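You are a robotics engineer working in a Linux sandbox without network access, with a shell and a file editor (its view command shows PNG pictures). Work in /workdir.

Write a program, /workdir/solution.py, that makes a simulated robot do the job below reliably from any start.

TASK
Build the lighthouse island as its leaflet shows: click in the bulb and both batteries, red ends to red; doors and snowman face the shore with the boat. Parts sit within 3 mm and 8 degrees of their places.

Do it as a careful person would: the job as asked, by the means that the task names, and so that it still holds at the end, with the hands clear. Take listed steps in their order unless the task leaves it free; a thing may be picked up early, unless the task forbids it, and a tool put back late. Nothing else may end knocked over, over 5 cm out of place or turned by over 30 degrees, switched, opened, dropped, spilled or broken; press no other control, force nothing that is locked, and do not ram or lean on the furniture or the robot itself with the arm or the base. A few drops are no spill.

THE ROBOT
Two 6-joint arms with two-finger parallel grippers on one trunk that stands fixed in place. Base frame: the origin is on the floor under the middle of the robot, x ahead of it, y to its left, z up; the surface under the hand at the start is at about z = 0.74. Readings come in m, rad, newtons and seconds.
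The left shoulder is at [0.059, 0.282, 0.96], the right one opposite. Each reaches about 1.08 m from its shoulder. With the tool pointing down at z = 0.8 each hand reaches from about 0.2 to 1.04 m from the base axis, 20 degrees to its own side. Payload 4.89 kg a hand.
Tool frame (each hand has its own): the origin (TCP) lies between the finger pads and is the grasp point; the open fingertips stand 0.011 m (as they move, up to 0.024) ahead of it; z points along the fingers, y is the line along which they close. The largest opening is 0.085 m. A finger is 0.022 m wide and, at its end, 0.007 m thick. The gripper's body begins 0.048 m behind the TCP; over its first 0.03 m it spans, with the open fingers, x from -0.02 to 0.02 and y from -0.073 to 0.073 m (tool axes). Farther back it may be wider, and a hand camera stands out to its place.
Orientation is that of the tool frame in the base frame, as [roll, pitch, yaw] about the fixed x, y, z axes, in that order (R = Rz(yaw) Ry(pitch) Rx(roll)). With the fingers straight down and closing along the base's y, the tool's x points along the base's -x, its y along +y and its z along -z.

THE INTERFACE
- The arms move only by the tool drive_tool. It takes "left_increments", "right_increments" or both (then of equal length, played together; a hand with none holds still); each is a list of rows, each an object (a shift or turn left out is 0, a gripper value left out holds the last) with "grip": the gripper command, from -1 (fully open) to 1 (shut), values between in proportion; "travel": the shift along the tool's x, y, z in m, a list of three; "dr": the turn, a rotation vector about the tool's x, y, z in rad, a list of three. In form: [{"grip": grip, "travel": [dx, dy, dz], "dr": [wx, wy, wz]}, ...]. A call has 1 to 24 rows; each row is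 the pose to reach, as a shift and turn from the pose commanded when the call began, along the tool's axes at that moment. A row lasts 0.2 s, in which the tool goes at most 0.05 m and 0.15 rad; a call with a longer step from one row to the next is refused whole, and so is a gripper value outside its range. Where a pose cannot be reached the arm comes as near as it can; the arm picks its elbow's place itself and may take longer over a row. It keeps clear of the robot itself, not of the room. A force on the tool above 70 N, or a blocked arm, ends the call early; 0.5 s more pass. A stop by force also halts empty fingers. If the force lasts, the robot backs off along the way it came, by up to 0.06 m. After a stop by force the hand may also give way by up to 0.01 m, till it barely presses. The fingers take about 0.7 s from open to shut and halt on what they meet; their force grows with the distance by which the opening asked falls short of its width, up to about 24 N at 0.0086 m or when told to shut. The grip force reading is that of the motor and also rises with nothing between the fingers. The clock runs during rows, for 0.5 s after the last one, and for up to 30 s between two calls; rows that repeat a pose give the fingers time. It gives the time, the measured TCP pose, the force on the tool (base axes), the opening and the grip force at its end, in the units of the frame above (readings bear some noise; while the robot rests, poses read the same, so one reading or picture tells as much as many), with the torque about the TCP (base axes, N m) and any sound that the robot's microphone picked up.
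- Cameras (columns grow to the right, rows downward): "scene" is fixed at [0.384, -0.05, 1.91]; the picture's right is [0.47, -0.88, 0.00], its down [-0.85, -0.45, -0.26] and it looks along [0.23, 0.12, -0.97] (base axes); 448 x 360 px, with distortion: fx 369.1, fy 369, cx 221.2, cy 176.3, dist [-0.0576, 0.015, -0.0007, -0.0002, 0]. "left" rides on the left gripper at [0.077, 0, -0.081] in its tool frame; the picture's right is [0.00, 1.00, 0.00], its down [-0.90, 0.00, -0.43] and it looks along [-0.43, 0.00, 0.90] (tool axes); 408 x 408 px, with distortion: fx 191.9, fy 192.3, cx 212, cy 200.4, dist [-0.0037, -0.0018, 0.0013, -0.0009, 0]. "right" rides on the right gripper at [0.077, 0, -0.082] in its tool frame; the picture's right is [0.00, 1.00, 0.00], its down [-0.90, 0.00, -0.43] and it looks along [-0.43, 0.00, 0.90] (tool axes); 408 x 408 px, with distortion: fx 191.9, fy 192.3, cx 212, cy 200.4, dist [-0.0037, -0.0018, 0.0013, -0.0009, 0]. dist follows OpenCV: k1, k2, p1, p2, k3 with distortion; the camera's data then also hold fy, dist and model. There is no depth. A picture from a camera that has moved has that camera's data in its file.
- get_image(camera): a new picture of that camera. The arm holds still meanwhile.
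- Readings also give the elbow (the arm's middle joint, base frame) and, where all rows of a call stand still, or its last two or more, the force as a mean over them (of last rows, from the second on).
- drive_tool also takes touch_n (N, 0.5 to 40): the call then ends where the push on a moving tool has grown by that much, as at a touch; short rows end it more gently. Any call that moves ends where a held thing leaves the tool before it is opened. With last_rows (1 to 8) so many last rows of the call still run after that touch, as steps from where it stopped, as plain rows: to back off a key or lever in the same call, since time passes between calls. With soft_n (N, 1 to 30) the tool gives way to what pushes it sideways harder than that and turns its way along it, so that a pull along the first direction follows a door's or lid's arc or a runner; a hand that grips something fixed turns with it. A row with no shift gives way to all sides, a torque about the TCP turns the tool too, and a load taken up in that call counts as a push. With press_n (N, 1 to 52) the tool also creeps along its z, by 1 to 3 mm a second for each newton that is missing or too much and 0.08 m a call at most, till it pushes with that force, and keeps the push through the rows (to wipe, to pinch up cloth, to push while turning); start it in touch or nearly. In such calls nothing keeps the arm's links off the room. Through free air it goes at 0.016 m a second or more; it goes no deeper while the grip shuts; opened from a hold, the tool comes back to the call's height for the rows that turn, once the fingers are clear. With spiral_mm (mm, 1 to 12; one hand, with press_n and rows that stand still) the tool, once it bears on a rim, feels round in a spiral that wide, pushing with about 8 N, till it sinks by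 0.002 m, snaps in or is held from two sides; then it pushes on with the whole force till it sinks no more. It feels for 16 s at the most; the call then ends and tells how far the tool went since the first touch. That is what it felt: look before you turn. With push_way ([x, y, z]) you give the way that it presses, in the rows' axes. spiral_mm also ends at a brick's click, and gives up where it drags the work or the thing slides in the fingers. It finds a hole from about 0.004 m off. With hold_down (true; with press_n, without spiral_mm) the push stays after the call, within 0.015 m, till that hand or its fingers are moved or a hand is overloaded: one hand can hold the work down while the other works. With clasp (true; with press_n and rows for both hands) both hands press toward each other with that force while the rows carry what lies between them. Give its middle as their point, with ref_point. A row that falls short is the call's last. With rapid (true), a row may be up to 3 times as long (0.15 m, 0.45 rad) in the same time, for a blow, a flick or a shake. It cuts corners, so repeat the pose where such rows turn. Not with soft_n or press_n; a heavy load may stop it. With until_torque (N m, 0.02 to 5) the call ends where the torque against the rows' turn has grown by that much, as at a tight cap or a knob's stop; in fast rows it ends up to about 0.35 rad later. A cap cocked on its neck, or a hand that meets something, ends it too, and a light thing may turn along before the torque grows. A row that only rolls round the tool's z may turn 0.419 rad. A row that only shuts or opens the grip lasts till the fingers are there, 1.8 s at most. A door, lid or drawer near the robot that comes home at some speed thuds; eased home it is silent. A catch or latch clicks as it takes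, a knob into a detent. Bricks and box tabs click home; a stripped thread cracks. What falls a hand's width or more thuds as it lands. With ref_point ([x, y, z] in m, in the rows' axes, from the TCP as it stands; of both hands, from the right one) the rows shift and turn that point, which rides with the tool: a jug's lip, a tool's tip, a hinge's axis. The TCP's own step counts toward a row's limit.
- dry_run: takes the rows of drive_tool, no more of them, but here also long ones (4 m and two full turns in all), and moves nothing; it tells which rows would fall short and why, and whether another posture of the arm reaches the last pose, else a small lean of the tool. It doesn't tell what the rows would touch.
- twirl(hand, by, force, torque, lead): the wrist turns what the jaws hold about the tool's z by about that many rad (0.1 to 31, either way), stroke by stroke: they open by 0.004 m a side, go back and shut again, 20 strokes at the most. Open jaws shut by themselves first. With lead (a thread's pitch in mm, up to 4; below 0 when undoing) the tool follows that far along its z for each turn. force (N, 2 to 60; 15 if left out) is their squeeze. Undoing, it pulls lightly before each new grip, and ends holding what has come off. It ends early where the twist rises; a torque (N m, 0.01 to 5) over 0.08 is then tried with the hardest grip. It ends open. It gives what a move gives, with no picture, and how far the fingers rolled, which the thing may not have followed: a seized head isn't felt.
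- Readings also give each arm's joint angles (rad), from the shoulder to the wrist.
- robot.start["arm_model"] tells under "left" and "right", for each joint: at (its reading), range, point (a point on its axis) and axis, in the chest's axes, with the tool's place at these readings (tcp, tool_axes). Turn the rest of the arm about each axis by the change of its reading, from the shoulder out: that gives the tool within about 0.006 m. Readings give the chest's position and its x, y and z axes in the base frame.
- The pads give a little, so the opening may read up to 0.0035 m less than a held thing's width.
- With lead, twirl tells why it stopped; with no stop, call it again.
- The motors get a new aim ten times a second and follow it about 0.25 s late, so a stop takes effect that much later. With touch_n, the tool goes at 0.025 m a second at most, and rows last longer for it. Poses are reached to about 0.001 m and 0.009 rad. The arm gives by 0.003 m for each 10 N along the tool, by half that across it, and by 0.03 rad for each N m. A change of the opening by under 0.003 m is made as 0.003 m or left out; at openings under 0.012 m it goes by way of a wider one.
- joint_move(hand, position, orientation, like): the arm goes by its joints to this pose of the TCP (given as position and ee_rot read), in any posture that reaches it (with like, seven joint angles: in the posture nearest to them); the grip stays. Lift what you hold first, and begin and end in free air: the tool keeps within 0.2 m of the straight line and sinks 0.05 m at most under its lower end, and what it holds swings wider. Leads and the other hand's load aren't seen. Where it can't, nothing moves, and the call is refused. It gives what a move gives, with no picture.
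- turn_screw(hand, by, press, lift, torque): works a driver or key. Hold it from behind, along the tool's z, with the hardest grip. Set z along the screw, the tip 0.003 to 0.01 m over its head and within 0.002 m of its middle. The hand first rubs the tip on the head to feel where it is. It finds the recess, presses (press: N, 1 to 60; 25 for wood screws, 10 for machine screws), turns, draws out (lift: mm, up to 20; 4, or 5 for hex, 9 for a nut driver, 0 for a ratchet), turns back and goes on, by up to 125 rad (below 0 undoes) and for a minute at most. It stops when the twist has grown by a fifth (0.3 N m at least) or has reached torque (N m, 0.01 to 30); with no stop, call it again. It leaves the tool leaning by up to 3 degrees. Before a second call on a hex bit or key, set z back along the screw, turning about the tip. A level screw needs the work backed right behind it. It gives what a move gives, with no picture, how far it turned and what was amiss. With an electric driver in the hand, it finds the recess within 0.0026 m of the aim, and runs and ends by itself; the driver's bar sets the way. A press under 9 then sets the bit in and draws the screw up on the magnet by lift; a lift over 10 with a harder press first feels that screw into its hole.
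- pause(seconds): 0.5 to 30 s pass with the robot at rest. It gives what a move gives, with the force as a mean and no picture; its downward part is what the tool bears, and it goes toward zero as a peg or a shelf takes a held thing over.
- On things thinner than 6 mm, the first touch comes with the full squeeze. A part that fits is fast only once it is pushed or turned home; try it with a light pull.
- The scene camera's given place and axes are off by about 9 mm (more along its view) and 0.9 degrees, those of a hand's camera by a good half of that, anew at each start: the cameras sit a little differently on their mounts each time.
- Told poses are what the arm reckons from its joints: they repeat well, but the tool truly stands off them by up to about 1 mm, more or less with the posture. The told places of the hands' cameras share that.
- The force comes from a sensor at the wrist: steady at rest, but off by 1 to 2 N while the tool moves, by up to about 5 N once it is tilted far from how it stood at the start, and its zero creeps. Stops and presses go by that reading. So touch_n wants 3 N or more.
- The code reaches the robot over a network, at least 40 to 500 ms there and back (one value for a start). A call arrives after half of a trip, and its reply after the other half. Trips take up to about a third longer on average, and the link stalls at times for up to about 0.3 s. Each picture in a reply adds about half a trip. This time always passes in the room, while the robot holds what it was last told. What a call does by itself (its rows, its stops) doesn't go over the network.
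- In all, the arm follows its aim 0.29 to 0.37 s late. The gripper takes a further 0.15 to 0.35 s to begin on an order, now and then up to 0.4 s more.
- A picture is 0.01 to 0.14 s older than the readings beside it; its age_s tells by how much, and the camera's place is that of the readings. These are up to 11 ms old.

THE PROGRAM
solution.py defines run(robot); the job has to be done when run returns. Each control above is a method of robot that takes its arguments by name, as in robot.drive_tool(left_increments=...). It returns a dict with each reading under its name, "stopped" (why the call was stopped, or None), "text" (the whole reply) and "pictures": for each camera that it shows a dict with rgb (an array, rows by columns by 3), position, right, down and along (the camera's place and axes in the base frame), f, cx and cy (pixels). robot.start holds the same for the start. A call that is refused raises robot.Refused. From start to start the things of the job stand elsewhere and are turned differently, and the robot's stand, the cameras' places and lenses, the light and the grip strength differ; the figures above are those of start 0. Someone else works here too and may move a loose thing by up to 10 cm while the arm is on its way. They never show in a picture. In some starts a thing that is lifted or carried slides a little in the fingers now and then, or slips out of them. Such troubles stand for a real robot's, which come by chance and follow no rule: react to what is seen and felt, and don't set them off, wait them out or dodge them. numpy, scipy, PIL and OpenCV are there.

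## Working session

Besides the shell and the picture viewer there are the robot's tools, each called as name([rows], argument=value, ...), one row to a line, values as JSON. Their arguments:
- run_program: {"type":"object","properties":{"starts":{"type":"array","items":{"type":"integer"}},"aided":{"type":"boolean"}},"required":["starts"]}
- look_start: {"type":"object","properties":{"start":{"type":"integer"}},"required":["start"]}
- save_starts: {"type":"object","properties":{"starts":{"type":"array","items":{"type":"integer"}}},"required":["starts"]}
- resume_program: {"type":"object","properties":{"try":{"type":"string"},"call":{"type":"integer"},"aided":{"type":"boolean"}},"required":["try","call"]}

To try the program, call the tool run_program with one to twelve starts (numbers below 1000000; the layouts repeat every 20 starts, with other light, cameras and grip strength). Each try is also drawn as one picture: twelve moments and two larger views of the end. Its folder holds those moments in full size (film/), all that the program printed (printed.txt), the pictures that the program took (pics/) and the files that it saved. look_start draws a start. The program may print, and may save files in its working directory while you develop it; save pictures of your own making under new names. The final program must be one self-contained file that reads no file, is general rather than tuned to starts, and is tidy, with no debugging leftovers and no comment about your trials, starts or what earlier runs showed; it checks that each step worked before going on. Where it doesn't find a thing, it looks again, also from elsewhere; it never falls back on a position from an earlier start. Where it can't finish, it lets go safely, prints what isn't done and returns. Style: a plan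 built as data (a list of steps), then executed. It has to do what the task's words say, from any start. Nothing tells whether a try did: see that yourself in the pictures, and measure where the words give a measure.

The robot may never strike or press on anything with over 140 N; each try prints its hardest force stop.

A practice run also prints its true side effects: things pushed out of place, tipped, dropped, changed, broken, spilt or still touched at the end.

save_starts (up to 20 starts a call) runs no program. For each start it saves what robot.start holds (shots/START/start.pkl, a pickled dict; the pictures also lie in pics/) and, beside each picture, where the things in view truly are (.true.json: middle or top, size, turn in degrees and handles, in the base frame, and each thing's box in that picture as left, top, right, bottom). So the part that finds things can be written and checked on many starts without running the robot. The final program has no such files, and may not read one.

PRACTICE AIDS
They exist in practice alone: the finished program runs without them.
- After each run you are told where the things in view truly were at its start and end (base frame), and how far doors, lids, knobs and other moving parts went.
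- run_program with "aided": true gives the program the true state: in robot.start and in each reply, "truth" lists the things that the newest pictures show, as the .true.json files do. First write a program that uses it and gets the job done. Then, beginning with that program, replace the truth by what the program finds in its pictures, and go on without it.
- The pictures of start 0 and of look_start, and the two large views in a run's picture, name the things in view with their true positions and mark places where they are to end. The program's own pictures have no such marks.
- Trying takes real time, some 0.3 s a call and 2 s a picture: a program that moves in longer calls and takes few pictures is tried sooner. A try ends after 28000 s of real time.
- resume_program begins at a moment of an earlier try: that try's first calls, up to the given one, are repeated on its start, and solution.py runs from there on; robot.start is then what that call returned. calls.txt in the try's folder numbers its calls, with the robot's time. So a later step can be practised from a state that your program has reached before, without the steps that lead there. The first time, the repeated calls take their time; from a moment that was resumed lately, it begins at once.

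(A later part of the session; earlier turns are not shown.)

```bash
cd /workdir && cat src/g_job.py
```

```text
# ---------------------------------------------------------------- the plan

# Where a part that lands on a rim is tried next, in mm along and across the camera's line of sight.
ALONG_FIRST = ((0, 0), (-1.3, 0), (1.3, 0), (0, 1.2), (0, -1.2), (-2.6, 0), (2.6, 0),
               (1.5, 1.6), (-1.5, -1.6), (1.5, -1.6), (-1.5, 1.6), (3.9, 0), (-3.9, 0))
ACROSS_FIRST = ((0, 0), (0, 1.2), (0, -1.2), (1.3, 0), (-1.3, 0), (0, 2.3), (0, -2.3),
                (1.5, 1.6), (-1.5, -1.6), (1.5, -1.6), (-1.5, 1.6), (2.6, 0), (-2.6, 0))


@dataclass(frozen=True, eq=False)
class Step:
    """A part, its place on the island, and the step it stands on.

    One that clicks in first rests `proud` above its place. From `drop` above that, a part glides home by itself."""
    name: str
    kind: Kind
    at: tuple
    on: str = None
    proud: float = 0
    drop: float = 3.2 * MM
    nudges: tuple = ALONG_FIRST
    gently: bool = False

    @property
    def seat(self):
        return frame(np.array(self.at) * MM)

    @property
    def turns(self):
        return circle(1 if self.kind.front else self.kind.symmetry or 24)


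# The island's x runs toward the palms and its -y toward the shore with the boat.
# A part in its seat has its door or face to -y, and its red end or bow to +x.
PLAN = [
    Step("back battery", BATTERY, (21.4, 42.5, 36.8), proud=5.5 * MM, gently=True),
    Step("front battery", BATTERY, (21.4, 13.5, 36.8), proud=5.5 * MM, gently=True),
    Step("cottage", COTTAGE, (22, 28, 24)),
    Step("roof", ROOF, (22, 28, 55), on="cottage"),
    Step("widest ring", WIDEST, (-85, 18, 24)),
    Step("wide ring", WIDE, (-85, 18, 50), on="widest ring"),
    Step("medium ring", MEDIUM, (-85, 18, 76), on="wide ring"),
    Step("narrow ring", NARROW, (-85, 18, 102), on="medium ring"),
    Step("narrowest ring", NARROWEST, (-85, 18, 128), on="narrow ring"),
    Step("gallery", GALLERY, (-85, 18, 154), on="narrowest ring"),
    Step("bulb", BULB, (-85, 18, 166), on="gallery", proud=2 * MM, drop=2.4 * MM),
    Step("pane", PANE, (-85, 18, 166), on="gallery"),
    Step("dome", DOME, (-85, 18, 195), on="pane"),
    Step("back palm trunk", TRUNK, (106, 36, 24)),
    Step("front palm trunk", TRUNK, (100, -38, 24)),
    Step("back palm crown", CROWN, (106, 36, 88), on="back palm trunk"),
    Step("front palm crown", CROWN, (100, -38, 88), on="front palm trunk"),
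    Step("snowman", SNOWMAN, (-80, -46, 24)),
    Step("boat", BOAT, (0.7, -46, 24), drop=2 * MM, nudges=ACROSS_FIRST, gently=True),
]
STEPS = {step.name: step for step in PLAN}

# Places from which the table is first looked over, three pictures at a time: x, y and the tool's lean.
OVERVIEWS = [((0.52, 0.08, 0), (0.7, 0.16, 15), (0.7, -0.04, 15)),
             ((0.44, -0.08, 0), (0.62, -0.16, 15), (0.62, 0.28, 15))]

# Lines of sight past the fingers and their load, in the tool frame, the best first: ahead, and for a level hand aside.
AHEAD = np.array([far * unit((slant, 0, 1)) for far in (0.14, 0.165, 0.19, 0.23, 0.28) for slant in (-0.22, -0.4, 0)])
ASIDE = np.array([far * unit((slant, aside * side, 1)) for far in (0.165, 0.19, 0.23)
                  for slant, aside in ((-0.85, 0.6), (-0.65, 0.45), (-0.4, 0.2)) for side in (1, -1)])


# ---------------------------------------------------------------- looking

class Lookout:
    """Keeps the bench true to what the hands' cameras see."""

    def __init__(self, robot):
        self.hands = [Hand(robot, name) for name in ("left", "right")]
        self.active = self.hands[0]
        self.bench = Bench()

    def park(self, hand):
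        place = tool_pose((0.36, 0.52 * hand.side, TABLE + 0.29), 0)
        if gap(hand.tool, place) > 0.02:
            hand.travel(place, self.bench.relief())

    def use(self, hand):
        """Only one hand is over the work at a time."""
        for other in self.hands:
            if other is not hand:
                self.park(other)
        self.active = hand
        return hand

    def look_at(self, target, distance, hands=None, **choices):
        """A picture of the target from the handiest hand that can take one, or None."""
        relief = self.bench.relief()
        nearest = sorted(self.hands, key=lambda h: -h.side * target[1] - 0.15 * (h is self.active))
        for hand in hands or nearest:
            pose = hand.vantage(target, distance, relief, **choices)
            if pose is not None:
                with suppress(NoWay):
                    self.use(hand).travel(pose, relief, OPEN)
                    return hand.look()
        return None

    def look_down(self, places):
        """Pictures from high over the places."""
        views = []
        for x, y, lean in places:
            self.active.travel(tool_pose((x, y, TABLE + 0.31), 0, lean * DEG), self.bench.relief())
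            views.append(self.active.look())
        return views

    def find_fixtures(self, places):
        """Looks for the leaflet and the island from over the places; tells whether both are found and measured."""
        bench, hand, views = self.bench, self.active, self.look_down(places)
        score, bench.leaflet = find_leaflet(views[-2:])
        places = [view.on_level([pixel], TABLE)[0] for view in views for pixel in seeds(view, "sand", 6)[:2]]
        trace("leaflet score", score)  # dev
        if score < 0.6 or not places:
            return False
        bench.island = find_island(views, places, circle(12))
        if not self.calibrate(hand):
            return False
        for view in views:
            view.mount(hand.mount)
        bench.leaflet = find_leaflet(views[-2:])[1]
        return True

    def survey(self):
        """Finds the leaflet, the island and the parts, and how each camera sits."""
        bench, (left, right) = self.bench, self.hands
        self.use(left)
        if not any(map(self.find_fixtures, OVERVIEWS)):
            raise Missing("the island and its leaflet are not to be seen")
        self.sweep(half_table(1), [left])
        if not self.calibrate(self.use(right)):
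            raise Missing("the right camera does not find the island")
        self.sweep(half_table(-1), [right])
        bench.widen()
        for thing in bench.loose:
            thing.trusted = thing.score > 0.45

    def calibrate(self, hand):
        """Measures the camera's mount on the island; tells whether all pictures then agree."""
        bench = self.bench
        for _ in range(3):
            middle = apply(bench.island, (0, 0, SAND - TABLE))
            views = [self.look_at(middle, distance, [hand], leans=(lean, lean - 10, lean + 10),
                                  yaws=(yaw + np.array([0, 15, -15, 30, -30])) * DEG)
                     for yaw, lean, distance in ((0, -20, 0.26), (90, 0, 0.22), (0, 25, 0.22), (-90, -5, 0.2))]
            views = [view for view in views if view]
            if len(views) > 1:
                mount, island = calibrate(views, bench.island)
                scores = [firm_support(view, ISLAND.mesh, island) for view in views]
                trace("mount", hand.name, untwist(mount) / MM, np.array(scores))  # dev
                if min(scores) > 0.42:
                    hand.mount, bench.island = mount, island
                    return True
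            self.recover_island()
        return False

    def follow_island(self, views, covers=()):
        """Follows the island in close pictures, or looks for it anew; tells whether it has stayed about in place."""
        bench = self.bench
        covers = [*covers, *bench.buildings()]
        starts = [bench.island @ frame(2.5 * MM * way) for way in (0 * UP, *np.eye(3)[:2], *-np.eye(3)[:2])]
        island = max((refine(ISLAND.mesh, start, views, (0.003, 0.003, 0, 0, 0, 0.02), covers) for start in starts),
                     key=lambda pose: support(views[0], ISLAND.mesh, pose, covers))
        score = firm_support(views[0], ISLAND.mesh, island, covers)
        trace("island", (island - bench.island)[:2, 3] / MM, (yaw_of(island) - yaw_of(bench.island)) / DEG, score)  # dev
        if score < 0.4:
            return self.recover_island() < 4 * MM
        bench.island = island
        return True

    def recover_island(self):
        """Looks for the island round its last place; tells how far it has moved."""
        bench, before = self.bench, self.bench.island
        x, y = min(before[0, 3], 0.72) - 0.04, before[1, 3]
        views = self.look_down([(x, y - 0.05, 0), (x, y + 0.05, 0)])
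        found = []
        for turn in (0, 30, -30, 60, -60, 180):
            island = find_island(views, [before[:3, 3]], yaw_of(before) + (turn + np.array([-10, 10])) * DEG)
            covers = [(step.kind.mesh, island @ pose) for step, pose in bench.built.items()]
            island = refine(ISLAND.mesh, island, views, (0.01, 0.01, 0, 0, 0, 0.05), covers, (7, 5, 4, 3, 2, 1.5))
            found.append((np.mean([firm_support(view, ISLAND.mesh, island, covers) for view in views]), island))
            if found[-1][0] > 0.55:
                break
        score, island = max(found, key=lambda f: f[0])
        trace("island anew", score, (island - before)[:2, 3] / MM, wrap(yaw_of(island) - yaw_of(before)) / DEG)  # dev
        if score > 0.3:
            bench.island = island
        return gap(bench.island, before) + 0.1 * abs(wrap(yaw_of(bench.island) - yaw_of(before)))

    def sweep(self, places, hands=None, fallen=False, stray=None, heading=0):
        """Looks at the places one by one."""
        for x, y, *_ in places:
            for back in (0, 0.04, 0.08, 0.12, 0.16):
                view = self.look_at(np.array([x - back, y, TABLE]), 0.28, hands,
                                    yaws=(heading + np.array([0, 15, -15])) * DEG)
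                if view:
                    self.bench.notice(view, fallen, stray)
                    break

    def places(self):
        """Places from which pictures cover the whole work area, the handiest first."""
        near, side = self.active.tool[:2, 3], self.active.side
        return sorted([self.bench.island[:2, 3], *half_table(1), *half_table(-1), *NEAR_RIM],
                      key=lambda place: np.linalg.norm(place - near) + (place[1] * side < -0.1))

    def study(self, sighting):
        """Looks at a doubtful sighting from three sides, and notes and tells what really lies there."""
        bench, middle = self.bench, apply(sighting.pose, sighting.kind.mesh.middle)
        views = [self.look_at(middle, 0.17, leans=(15, 25, 5, -8), yaws=(heading + np.arange(-45, 46, 15)) * DEG)
                 for heading in np.array([-120, 0, 120]) + 60 * (len(bench.mistaken) % 2)]
        views = [view for view in views if view]
        thing = identify(views, sighting, bench.bodies(sighting)) if views else sighting
        trace("study", thing.kind.name, len(views), thing.kind.rests.index(thing.rest), thing.spot[:3, 3], angle_between(thing.spot[:3, 2], UP) / DEG, thing.score)  # dev
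        self.studied(sighting, views, thing)  # dev
        bench.loose = [other for other in bench.loose if other is not sighting]
        bench.hints = [other for other in bench.hints if not other.overlaps(sighting)]
        if thing.score > bench.LIKELY:
            bench.add([replace(thing, trusted=True)])
        else:
            bench.mistaken.append(sighting)
        return thing

    def studied(self, *a): pass  # dev
    def find(self, step):
        """The step's part. While one of its kind is lacking, it is looked for from three sides, and on its seat.

        If that is in vain, the least faint of the things that were studied is taken for it."""
        kind, bench = step.kind, self.bench
        places = self.places()
        searches = sorted(product(range(len(places)), (0, 90, -90)), key=lambda search: search[0] + 5 * bool(search[1]))
        seat, studied = [upright_at(kind, bench.seat(step))], []
        while True:
            thing, lacking = bench.nearest(kind), kind in bench.lacking(0)
            hint = bench.hint(kind, 0.1 + 0.008 * len(searches))
            faint = max((t for t in studied if 0.26 < t.score <= bench.LIKELY), key=lambda t: t.merit, default=None)
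            if thing and not thing.trusted and (thing.score < bench.PLAIN or thing.spot[2, 3] > RAISED):
                studied.append(self.study(thing))
            elif lacking and hint:
                studied.append(self.study(hint))
            elif lacking and searches:
                k, heading = searches.pop(0)
                self.sweep([places[k]], fallen=True, heading=heading)
            elif lacking and seat:
                studied.append(self.study(seat.pop()))
            elif lacking and faint:
                studied.remove(faint)
                bench.add([replace(faint, trusted=True)])
            elif thing:
                bench.hints = []
                return thing
            else:
                raise Missing(f"no {kind.name} is to be seen")

    def review(self, step, place):
        """Looks at what has changed at a place. A part that is lost over its seat may have dropped into it."""
        bench, seat = self.bench, self.bench.seat(step)
        self.sweep([place], fallen=True)
        lost = step not in bench.built and step.kind in bench.lacking(bench.SURE)
        if lost and np.linalg.norm((place - seat[:3, 3])[:2]) < 0.04:
            self.study(upright_at(step.kind, seat))

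    def refind(self, view, thing):
        """The thing as a close picture shows it; trouble if it is no longer there or lies another way."""
        kind, rest, starts = thing.kind, thing.rest, [thing]
        if not len(kind.mesh.hoops) and not thing.askew:
            spot = settle([view], kind, rest, thing.spot, 0.012, 15 * DEG * bool(rest.turns))[1]
            starts.append(replace(thing, spot=spot))
        again = max((sharpen([view], start, self.bench.bodies(thing), (6, 4, 3, 2, 1.5, 1.5)) for start in starts),
                    key=lambda t: t.score)
        trace("refind", kind.name, again.score, (again.spot - thing.spot)[:2, 3] / MM, wrap(yaw_of(again.spot) - yaw_of(thing.spot)) / DEG)  # dev
        self.bench.forget(thing)
        if again.score < max(0.25, 0.55 * thing.score):
            raise Trouble(f"the {kind.name} is not as it was seen", thing.spot[:3, 3])
        again.faced &= gap(again.spot, thing.spot) < 5 * MM
        again.trusted = True
        self.bench.add([again])
        return again

    def face(self, thing):
        """The thing with its door or face found, if that shows from a side that a camera can get to."""
        kind, found = thing.kind, None
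        sides, unseen = list(circle(24)), kind.alike.astype(float)
        while sides:
            gains = np.maximum(np.cos(DEGREES - np.array(sides)[:, None]) - 0.81, 0) @ unseen
            if not gains.any():
                break
            headings = yaw_of(thing.spot) + np.array(sides) + 90 * DEG
            k = np.argmax(np.where(gains, 0.15 * gains - abs(wrap(headings - yaw_of(self.active.tool))) / 4, -9))
            side = sides.pop(k)
< truncated lines 293-384 >
...f np.linalg.norm(untwist(inverse(due) @ pose)[3:]) > 5 * DEG]
        gains = [support(view, mesh, pose) - steady - doubt
                 for poses, doubt in ((sunk, 0.18), (turned, 0.36)) for pose in poses]
        if max(gains, default=0) <= 0:
            return steady > 0.18 and abs(hand.opening - load.width) < 2 * MM
        best = int(np.argmax(gains))
        pose = (sunk + turned)[best]
        trace("  SLID", gains[best], untwist(inverse(pivot) @ pose @ inverse(due) @ pivot)[[0, 2, 4]] / (MM, MM, DEG))  # dev
        load.pose, load.outline = inverse(view.tool) @ pose, view.traced(mesh, pose)
        return best < len(sunk)

    def carry(self, hand, goal):
        """Brings the load to where the camera sees both it and its goal. A level hand looks from two places."""
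        relief, tool, views = self.bench.relief(), goal @ inverse(hand.load.pose), []
        sights = ASIDE if is_level(tool) else AHEAD
        stands = np.array([shifted(tool, goal[:3, 3] - target) for target in apply(tool, LENS[:3, 3] + sights)])
        costs = hand.costs(stands, relief, hand.cloud()) + np.linspace(0, 10, len(stands))
        while np.isfinite(costs.min()) and len(views) < 1 + is_level(tool):
            best = costs.argmin()
            with suppress(NoWay):
                hand.travel(stands[best], relief)
                views.insert(0, hand.look())
            angles = angle_between(sights, sights[best])
            costs += np.where(angles > 5 * DEG, -8 * angles, np.inf)
        return views

    def put_down(self, hand, *goals):
        """Sets the load down on bare table, in the goal pose if it can and else the way it lay, and looks at it."""
        load, relief = hand.load, self.bench.relief()
        kind, rest = load.thing.kind, load.thing.rest

        def tool_for(pose):
            tool = pose @ inverse(load.pose)
            return shifted(tool, max(0, TABLE + MM - apply(tool, hand.cloud())[:, 2].min()) * UP)

        def poses():
            yield from goals
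            for spot in self.bench.free_spots(hand.tool[:3, 3])[:8]:
                turned = [spot @ frame(yaw=yaw) @ rest.pose for yaw in circle(12)]
                tools = np.array([tool_for(each) for each in turned])
                costs = hand.costs(tools, relief, hand.cloud()) + 0.3 * hand.turning(tools)
                if np.isfinite(costs.min()):
                    yield turned[costs.argmin()]

        for count, pose in enumerate(poses()):
            views, place = self.carry(hand, pose), apply(pose, kind.mesh.middle)
            if views and (count > 3 or is_bare(views[0], place, [(kind.mesh, views[0].tool @ load.pose)])):
                steady = self.follow_load(hand, views[0])
                hand.approach(shifted(tool_for(pose), (0.02 if steady else 0.045) * UP), relief)
                hand.lower(shifted(tool_for(pose), -0.007 * UP), gently=True)
                trace("put down", kind.name, place[:2], (hand.tool - tool_for(pose))[2, 3] / MM, lean_of(hand.tool) / DEG, hand.force)  # dev
                hand.look()  # dev
                hand.let_go(SLACK)
                hand.withdraw()
                spot = pose @ inverse(rest.pose)
                if spot[2, 2] > 0.9999:
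                    self.bench.add([Thing(kind, rest, spot, 0.4)])
                self.sweep([place], fallen=True)
                return
            self.bench.shunned.append(frame(place))
        raise Trouble(f"there is no room to put the {kind.name} down")

    def restage(self, thing, suits):
        """Moves the thing to a free spot, turned so that it suits; tells whether it could."""
        relief = self.bench.relief(thing)
        for spot in self.bench.free_spots(thing.spot[:3, 3])[:8]:
            turned = [replace(thing, spot=spot @ frame(yaw=yaw)) for yaw in circle(12)]
            found = list(routes(self.hands, thing, thing.rest.grips, [t.pose for t in turned if suits(t)], relief))
            if found:
                route = min(found, key=lambda r: r.cost)
                trace("restage", thing.kind.name, route.hand.name, route.cost, spot[:2, 3])  # dev
                self.pick(route)
                self.put_down(route.hand, route.goal)
                return True
        return False

    def take_aim(self, step, route, turn):
        """Brings the load before its seat, and finds that in a picture of both."""
        hand, load, bench = route.hand, route.hand.load, self.bench
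        for _ in range(3):
            views = self.carry(hand, bench.island @ step.seat @ turn)
            if not views:
                raise Trouble(f"the place for the {step.name} cannot be seen")
            if not self.follow_load(hand, views[0]):
                raise Trouble(f"the {step.name} has turned in the fingers")
            seat = self.find_seat(step, views, [(step.kind.mesh, view.tool @ load.pose) for view in views])
            if seat is not None:
                return seat @ turn
            tool = bench.seat(step) @ turn @ inverse(load.pose)
            if np.isinf(hand.costs(tool[None], bench.relief(), jaw_cloud(route.grip, RELEASE))[0]):
                break
        raise Trouble("the island has been moved")

    def set_in(self, step, route):
        """Lowers the load into its seat. From a rim it is tried again close by; from anything higher, aimed anew."""
        hand, load, bench, seat = route.hand, route.hand.load, self.bench, None
        turn = frame(yaw=yaw_of(route.goal) - yaw_of(bench.island))
        for _ in range(4):
            before, seat = seat, self.take_aim(step, route, turn)
            hand.clicked = False
            if before is None or gap(before, seat) > 1.5 * MM:
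                nudges = iter(np.array(step.nudges) * MM)
            for k, nudge in enumerate(islice(nudges, 5)):
                goal = shifted(seat, frame(yaw=yaw_of(hand.tool))[:3, :2] @ nudge) @ inverse(load.pose)
                if k:
                    raised = shifted(hand.aim, 0.008 * UP)
                    hand.arrive(hand.line(raised, shifted(goal, (raised - goal)[2, 3] * UP)))
                else:
                    hand.approach(shifted(goal, 0.022 * UP), bench.relief())
                hand.lower(shifted(goal, (step.proud - 2.5 * MM) * UP), step.gently)
                stop = hand.stopped  # dev
                view = hand.look()
                if not is_level(goal) and not self.follow_load(hand, view):
                    raise Trouble(f"the {step.name} has turned in the fingers")
                height = (view.tool @ load.pose - seat)[2, 3] - step.proud
                trace("set", step.name, k, height / MM, (view.tool - goal)[:2, 3] / MM, hand.force, bool(stop), hand.clicked, lean_of(goal) / DEG, nudge / MM)  # dev
                if height < step.drop:
                    hand.let_go(RELEASE + MM)
                    bench.built[step] = inverse(bench.island) @ seat
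                    bench.doubted.add(step)
                    bench.unclicked = step if step.proud else None
                    return
                if height > 12 * MM:
                    break
        raise Trouble(f"the {step.name} does not go in")

    def press(self, step):
        """Presses the part with shut fingers till it has clicked."""
        hand, relief = self.active, self.bench.relief()
        seat = self.bench.island @ self.bench.built[step]
        tips = np.array([*seat[:2, 3], apply(seat, step.kind.mesh.points)[:, 2].max() + tip_length(0)])
        tools = np.array([tool_pose(tips, yaw_of(seat) + yaw * DEG) for yaw in (0, 90, 180, 270)])
        costs = hand.costs(frame(0.008 * UP) @ tools, relief, hand.cloud(0)) + 0.3 * hand.turning(tools)
        tool = tools[costs.argmin()]
        hand.travel(shifted(tool, 0.04 * UP), relief)
        hand.look()  # dev
        hand.set_opening(0)
        hand.arrive(hand.line(shifted(tool, 0.012 * UP)))
        hand.lower(shifted(tool, -0.002 * UP), gently=True)
        trace("touch", (hand.tool - tool)[:3, 3] / MM, hand.force, hand.clicked)  # dev
        for force in (12, 20, 28):
            hand.drive([hand.aim] * 5, press_n=force)
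            trace("press", (hand.tool - tool)[:3, 3] / MM, hand.force, hand.clicked)  # dev
            height = (hand.tool - tool)[2, 3]
            if hand.clicked or height < -4 * MM:
                break
        hand.aim = hand.tool
        hand.arrive(hand.line(shifted(tool, 0.035 * UP)))
        self.bench.unclicked = None
        if not hand.clicked:
            self.bench.loosen(step, shifted(seat, max(height, 0) * UP))
            raise Trouble(f"the {step.name} does not click in")

    def fit(self, step):
        """One go at a step: it sets the part in, or else stands it up or moves things so that the next go can."""
        thing, bench = self.find(step), self.bench
        trace("thing", step.kind.rests.index(thing.rest), thing.spot[:3, 3], thing.score)  # dev
        unfaced = step.kind.front and not thing.faced and not thing.rest.onward
        if unfaced and not thing.askew:
            thing = self.face(thing)
            unfaced = not thing.faced
        relief = bench.relief(thing)
        goals = [bench.seat(step) @ frame(yaw=turn) for turn in step.turns if not unfaced]

        def ways(lying):
            if lying.rest.onward:
                return rightings(self.hands, lying, spots, relief)
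            return [] if lying.askew else list(routes(self.hands, lying, lying.rest.finals, goals, relief))

        spots = bench.free_spots(thing.spot[:3, 3])[:3] if thing.rest.onward else []
        route = min(ways(thing), key=lambda r: r.cost + 0.5 * (r.hand is not self.active), default=None)
        if route:
            trace("route", route.hand.name, route.cost, yaw_of(route.thing.spot @ route.grasp) / DEG, lean_of(route.grasp) / DEG, angle_between(route.goal[:3, 2], UP) / DEG, route.slack / MM)  # dev
            self.pick(route)
            if thing.rest.onward:
                self.put_down(route.hand, route.goal)
            else:
                self.set_in(step, route)
        elif not self.restage(thing, lambda lying: unfaced or ways(lying)):
            near = sorted((other for other in bench.loose if other is not thing), key=lambda t: gap(t.spot, thing.spot))
            if not any(gap(other.spot, thing.spot) < 0.1 and self.restage(other, bool) for other in near[:3]):
                bench.forget(thing)
                raise Trouble(f"the {step.kind.name} cannot be got at", thing.spot[:3, 3])

    def check(self, step):
        """Looks at a built part, from more sides if in doubt. One that is seen out of place counts as loose again."""
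        bench, kind, wrong = self.bench, step.kind, 0
        for aside in (0, 70, -70):
            due = bench.island @ bench.built[step]
            heading = yaw_of(due) + (90 + aside / 4) * DEG if kind.front else yaw_of(self.active.tool) + aside * DEG
            view = self.look_at(apply(due, kind.mesh.middle), 0.16, leans=(20, 30, 10, 0),
                                yaws=heading + np.array([0, 15, -15, 30, -30]) * DEG)
            if view is None or (step.on is None and not self.follow_island([view])):
                continue
            pose, score = self.find_built(step, [view])
            if not step.proud:
                pose, score = find_tipped(view, kind.mesh, pose, score, bench.buildings(step))
            miss = untwist(inverse(bench.island @ bench.built[step]) @ pose)
            trace("check", step.name, miss[[0, 1, 3, 4, 5]] / (MM, MM, DEG, DEG, DEG), score)  # dev
            if score < 0.4:
                continue
            right = np.linalg.norm(miss[:2]) < (2.7 if kind.symmetry else 4) * MM and abs(miss[3:]).max() < 4.5 * DEG
            if kind.front:
                turn, clarity, in_view = find_front(view, kind, pose, bench.buildings(step))
                if not in_view[0] and clarity < kind.front.sure:
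                    continue
                right &= clarity > 0.35 and abs(turn) < 5 * DEG
            if right:
                bench.built[step] = inverse(bench.island) @ pose
                return
            wrong += 1
            if wrong > 1 and not step.proud:
                bench.loosen(step, pose)
                raise Trouble(f"the {step.name} is out of place")
        trace("CHECK FAILED")  # dev
        if self.recover_island() > 4 * MM:
            raise Trouble("the island has been moved")
        for place in self.places():
            self.sweep([place], fallen=True, stray=kind)
            strays = sum(thing.kind is kind and thing.score > bench.SURE for thing in bench.loose)
            if strays > sum(other.kind is kind for other in PLAN if other not in bench.built):
                del bench.built[step]
                raise Trouble(f"the {step.name} has not stayed in its place", bench.island[:3, 3])

    def work(self):
        """Takes the steps in order, each till it is done and checked, and then checks the whole once more.

        After trouble it looks at what has changed."""
        bench, goes, places, changed = self.bench, Counter(), [], False
        while (bench.undone() or changed) and max(goes.values(), default=0) < 16:
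            if not bench.undone():
                bench.doubt()
                changed = False
            step = bench.undone()[0]
            goes[step] += 1
            self.mark(step)  # dev
            try:
                if self.active.load:
                    self.put_down(self.active)
                while places:
                    self.review(step, places.pop())
                if step not in bench.built:
                    changed = True
                    self.fit(step)
                elif step is bench.unclicked:
                    self.press(step)
                else:
                    self.check(step)
                    bench.doubted.remove(step)
            except Missing:
                raise
            except Trouble as trouble:
                print(f"{step.name}: {trouble}")
                trace("TROUBLE", trouble)  # dev
                if trouble.place is not None:
                    places.append(trouble.place)

    def mark(self, step): pass  # dev
    def leave(self):
        """Puts down what is still held and takes both hands away from the work."""
        for hand in sorted(self.hands, key=lambda h: h is not self.active):
            try:
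                if hand.load:
                    self.put_down(hand)
                self.park(hand)
            except Trouble as trouble:
                print(trouble)


def run(robot):
    builder = Builder(robot)
    robot.builder = builder  # dev
    try:
        builder.survey()
        trace("loose", [(t.kind.name, round(float(t.score), 2)) for t in builder.bench.loose])  # dev
        builder.work()
    except Trouble as trouble:
        print(trouble)
    builder.leave()
    left = [step.name for step in builder.bench.undone()]
    print("Not done: " + ", ".join(left) if left else "The lighthouse island is built.")
```

```bash
cd /workdir && cp dev_main.py solution.py && cat dev_main.py && sed -n 290,388p src/g_job.py
```

```text
import sys; sys.path.insert(0,'/workdir')
import full,numpy as np
from full import *
from devlog import *
MODE=open('/workdir/mode.txt').read().split()
OPT=dict(m.split('=') for m in MODE if '=' in m)
TRUE={'widest tower ring':WIDEST,'wide tower ring':WIDE,'medium tower ring':MEDIUM,'narrow tower ring':NARROW,'narrowest tower ring':NARROWEST,'lighthouse gallery':GALLERY,'lantern pane':PANE,'lantern dome':DOME,'keeper cottage':COTTAGE,'cottage roof':ROOF,'palm trunk':TRUNK,'palm crown':CROWN,'little rowboat':BOAT,'beacon bulb':BULB,'sand snowman':SNOWMAN}
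def verdict(log):
    T=[r['truth'] for n,k,r in log if r.get('truth')]
    if not T: return ''
    T=[t['things'] if isinstance(t,dict) else t for t in T]
    isl=[t for L in T for t in L if t['name']=='island base'][-1]; I=frame((*isl['centre'][:2],TABLE),yaw=isl['yaw']*DEG); out=[]
    for step in PLAN:
        seat=I@step.seat; mid=apply(seat,step.kind.mesh.middle*(step.kind is BOAT,0,1))
        for L in T[::-1]:
            C=[t for t in L if TRUE.get(t['name'],BATTERY if 'batter' in t['name'] else None) is step.kind and np.linalg.norm(t['centre']-mid)<0.014]
            if C: break
        else: out.append(step.name+' unseen'); continue
        t=C[0]; d=(t['centre']-mid)@I[:3,:3]/MM; yaw=wrap((t['yaw']-isl['yaw'])*DEG)/DEG
        if step.kind is ROOF: yaw=(yaw+90)%180-90
        if not (step.kind.front or step.kind in (ROOF,BOAT)): yaw=0
        full.trace('TRUE',step.name,d,float(yaw),t['tilt'])
        if np.hypot(*d[:2])>2.6 or abs(d[2])>1.6 or abs(yaw)>4.5 or (t['tilt']>3 and step.kind is not BATTERY): out.append(f"{step.name} {d.round(1)} yaw {yaw:.0f} tilt {t['tilt']}")
    return 'VERDICT '+('; '.join(out) or 'ok')
def run(robot):
    robot=Logged(robot); states={}; last=[None]
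    full.print=lambda *a: (full.trace('PRINT',*a), print(*a) if str(a[0]).startswith(('Not done','The light')) else None)
    def mark(b,step):
        states.setdefault(step.name,(len(robot.log)-1,dump(b))); states['@%d'%(len(robot.log)-1)]=(len(robot.log)-1,dump(b))
        if step is not last[0]: full.trace('==',step.name,len(robot.log)-1)
        last[0]=step
    aim=full.Builder.take_aim
    rng=np.random.default_rng(int(robot.start['pictures']['left']['rgb'].sum()) if 'left' in (robot.start.get('pictures') or {}) else int(time.time()))
    pool=[s.name for s in full.PLAN if 'only' not in OPT or s.name.split()[-1] in OPT['only'].split(',')]
    todo=list(rng.choice(pool,min(int(MODE[1]),len(pool)),replace=False))*int(OPT.get('again',1))
    def dropping(b,step,route,turn):
        if step.name in todo and ('edge' in MODE or 'top' in MODE):
            todo.remove(step.name); h=route.hand; relief=b.bench.relief(); mesh=step.kind.mesh
            for _ in range(300):
                O=octagon(0.137,0.072,0.027); k=rng.integers(8); e=O[k]+rng.uniform()*(O[(k+1)%8]-O[k])
                if rng.uniform()>np.linalg.norm(O[(k+1)%8]-O[k])/0.22: continue
                e=e+rng.uniform(-0.008,0.008,2) if rng.uniform()<0.7*('edge' in MODE) else e*rng.uniform(0,0.9)
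                p=apply(b.bench.island,(*e,0)); tool=h.tool
                if 'tilt' in MODE and rng.uniform()<0.6: tool=tool_pose(tool[:3,3],yaw_of(tool),lean_of(tool)+rng.uniform(-0.3,0.7))
                tool=shifted(tool,(p-apply(tool@h.load.pose,mesh.middle))*(1,1,0)); pts=apply(tool,h.cloud())
                tool=shifted(tool,(relief.depths(pts,[8])[0].max()+rng.uniform(0.012,0.03))*UP)
                if apply(tool@h.load.pose,mesh.points)[:,2].min()<SAND+0.07 and np.isfinite(h.costs(tool[None],relief,h.cloud(OPEN),0.06)[0]):
                    h.travel(tool,relief); full.trace('DROP',step.name,p)
                    load,h.load=h.load,None
                    h.drive([h.aim,h.aim],min(load.width+0.012,full.OPEN)); h.drive(h.line(shifted(h.aim,0.03*UP))); h.load=load
                    h.set_opening(0); break
        if step.name in todo and 'seat' in MODE:
            todo.remove(step.name); h=route.hand
            seat=aim(b,step,route,turn); off=np.r_[rng.normal(0,rng.choice([0.001,0.004,0.008]),2),step.proud+rng.uniform(0.014,0.035)]
            h.approach(shifted(seat@inverse(h.load.pose),off),b.bench.relief()); full.trace('DROP',step.name,off/MM)
            load,h.load=h.load,None
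            h.drive([h.aim,h.aim],min(load.width+0.010,full.OPEN)); h.drive(h.line(shifted(h.aim,0.04*UP))); h.load=load
            h.set_opening(0)
        if step.name in todo:
            todo.remove(step.name); h=route.hand; relief=b.bench.relief()
            tool=route.goal@full.inverse(h.load.pose)
            legs=h.path(h.aim,full.shifted(tool,0.05*full.UP),relief,h.cloud())
            if legs:
                rows=[h.rows(l) for l in legs]; n=len(rows[0]); rows=rows[0]+rows[1]
                k=max(n,int(n+(len(rows)-n)*rng.uniform(0.0,1.0))-3)
                full.trace('DROP',step.name,rows[k][:3,3])
                load,h.load=h.load,None
                if k>20: h.drive(rows[:k-8]); rows=rows[k-8:]; k=8
                h.drive(rows[:k+4],min(load.width+0.008,full.OPEN),k); h.load=load
                h.set_opening(0)
        return aim(b,step,route,turn)
    def studied(b,sighting,views,thing):
        states['study%d'%(len(robot.log)-1)]=(len(robot.log)-1,dump(b,(b,sighting,len(views),thing)))
    full.Builder.studied=studied
    full.Builder.mark=mark; full.Builder.take_aim=dropping
    try:
        if MODE[0]=='resume':
            D=pickle.load(open('/workdir/runs/%s/log.pkl'%MODE[2],'rb')); b=robot.builder=undump(D['states']['@'+MODE[3]][1],robot)
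            keep=[s.name for s in full.PLAN].index(' '.join(m for m in MODE[4:] if '=' not in m)); plan=full.Bench.undone
            full.Bench.undone=lambda self: [s for s in plan(self) if full.PLAN.index(s)<=keep]
            try: b.work()
            except Trouble as e: print(e); full.trace('PRINT',e)
            b.leave(); print([s.name for s in b.bench.undone()])
        else:
            full.run(robot)
            v=verdict(robot.log); print(v); full.trace(v)
        states['end']=(len(robot.log)-1,dump(robot.builder))
    except Exception as e:
        print(repr(e)); full.trace(traceback.format_exc())
    finally: robot.save(states={k:v for k,v in states.items() if v}); full.Builder.take_aim=aim
            headings = yaw_of(thing.spot) + np.array(sides) + 90 * DEG
            k = np.argmax(np.where(gains, 0.15 * gains - abs(wrap(headings - yaw_of(self.active.tool))) / 4, -9))
            side = sides.pop(k)
            view = self.look_at(thing.spot[:3, 3] + 0.02 * UP, 0.14, leans=(30, 20, 40, 12),
                                yaws=headings[k] + np.array([0, -10, 10]) * DEG)
            if view is None:
                continue
            thing = self.refind(view, thing)
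            turn, clarity, in_view = find_front(view, kind, thing.pose, self.bench.bodies(thing))
            unseen[in_view] = 0
            found = turn if clarity > kind.front.sure else found
            if clarity > 0.5 and not kind.symmetry and abs(wrap(turn - side)) > 25 * DEG:
                unseen[round(turn / DEG)] = 500
            elif clarity > kind.front.sure:
                break
        if found is not None:
            thing.spot, thing.faced = thing.spot @ frame(yaw=found), True
        return thing

    def find_built(self, step, views, covers=()):
        """The pose of a built part in the pictures, and how well it shows."""
        mesh, due = step.kind.mesh, self.bench.island @ self.bench.built[step]
        covers = [*covers, *self.bench.buildings(step)]
        ranges = np.array((0.004, 0.004, 0.002 * (len(views) > 1), 0, 0, 0.05 * bool(step.kind.symmetry)))
        poses = [refine(mesh, pose, views, ranges / 2, covers)
                 for pose in (due, *locate(views[0], mesh, due, due, ranges, covers))]
        scores = [np.mean([support(view, mesh, pose, covers) for view in views]) for pose in poses]
        return poses[np.argmax(scores)], max(scores)

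    def find_seat(self, step, views, covers):
        """Where the part goes: on its place, within the play of the part under it. None if the island has moved."""
        bench = self.bench
        if step.on is None:
            return bench.island @ step.seat if self.follow_island(views, covers) else None
        seat, under = bench.island @ step.seat, STEPS[step.on]
        pose, score = self.find_built(under, views, covers)
        trace("under", (inverse(bench.island) @ pose - under.seat)[:3, 3] / MM, score)  # dev
        if score < 0.3:
            if self.recover_island() > 2 * MM:
                return None
            bench.doubted.add(under)
            raise Trouble(f"the {under.name} is not where it was", seat[:3, 3])
        off = (seat - pose)[:3, 3] * (1, 1, 0)
        place = pose[:3, 3] + unit(off) * min(np.linalg.norm(off), 0.6 * MM * (not step.proud))
        return frame(place + (step.at[2] - under.at[2]) * MM * UP, yaw=yaw_of(pose if under.kind.symmetry else seat))


# ---------------------------------------------------------------- handling

class Builder(Lookout):
    def pick(self, route):
        """Takes the part as a picture from over it shows it, and measures how it sits in the fingers."""
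        hand, grip, thing, kind = self.use(route.hand), route.grip, route.thing, route.thing.kind
        opening = min(grip.width * MM + route.slack, OPEN)
        grasp = levelled(thing.spot @ route.grasp)
        height = apply(thing.pose, kind.mesh.points)[:, 2].max() - apply(grasp, (0, 0, tip_length(opening)))[2]
        hand.tried.append(grasp)
        hand.travel(shifted(grasp, (height + 0.022) * UP), self.bench.relief(), opening)
        faced, thing = thing.faced, self.refind(hand.look(), thing)
        if faced and not thing.faced:
            raise Trouble(f"the {kind.name} has been moved")
        grasp = levelled(thing.spot @ route.grasp)
        hand.drive(hand.line(shifted(grasp, (height + 0.012) * UP), grasp), touch_n=7)
        self.bench.forget(thing)
        if gap(hand.tool, grasp) > (0.002 if hand.stopped and not thing.askew else 0.004):
            hand.withdraw()
            raise Trouble(f"the fingers met something beside the {kind.name}", grasp[:3, 3])
        hand.set_opening(0)
        trace("gripped", kind.name, hand.opening / MM, (hand.tool - grasp)[:3, 3] / MM, hand.force)  # dev
        if not -grip.give < hand.opening / MM - grip.width < 4:
            hand.set_opening(max(opening, hand.opening + 4 * MM))
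            hand.arrive(hand.line(shifted(grasp, (height + 0.03) * UP)))
            raise Trouble(f"the fingers missed the {kind.name}", grasp[:3, 3])
        view = hand.look()
        spot = grasp @ inverse(route.grasp)
        along = frame(spot[:3, 3], yaw=yaw_of(view.tool))
        pose = shifted(spot @ thing.rest.pose, along[:3, 1] * ((view.tool - along)[:3, 3] @ along[:3, 1]))
        before = pose  # dev
        spread = (0.002, 0.0005, 0.002 * thing.askew, 0, 0.05 * thing.askew, 0.02 * bool(thing.rest.turns))
        pose = refine(kind.mesh, pose, [view], spread, pivot=along)
        trace("held", untwist(inverse(along) @ pose @ inverse(before) @ along)[[0, 1, 5]] / (MM, MM, DEG), support(view, kind.mesh, pose))  # dev
        hand.load = Load(thing, hand.opening, inverse(view.tool) @ pose, view.traced(kind.mesh, pose))

    def follow_load(self, hand, view):
        """Follows a load that has slid in the fingers; tells whether it has not turned in them."""
        load = hand.load
        mesh, due = load.thing.kind.mesh, view.tool @ load.pose
        steady = max(view.agreement(load.outline), support(view, mesh, due))
        trace("load", steady)  # dev
        if steady > 0.55:
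            return True
        pivot = frame(apply(view.tool, (0, 0, 0.012)), yaw=yaw_of(view.tool))
        sunk = [pose for pose in locate(view, mesh, due, pivot, (0.0005, 0, 0.012, 0, 0, 0)) if pose[2, 3] < due[2, 3]]
        turned = [pose for pose in locate(view, mesh, due, pivot, (0.006, 0, 0.012, 0, 0.5, 0))
                  if np.linalg.norm(untwist(inverse(due) @ pose)[3:]) > 5 * DEG]
        gains = [support(view, mesh, pose) - steady - doubt
                 for poses, doubt in ((sunk, 0.18), (turned, 0.36)) for pose in poses]
        if max(gains, default=0) <= 0:
            return steady > 0.18 and abs(hand.opening - load.width) < 2 * MM
```

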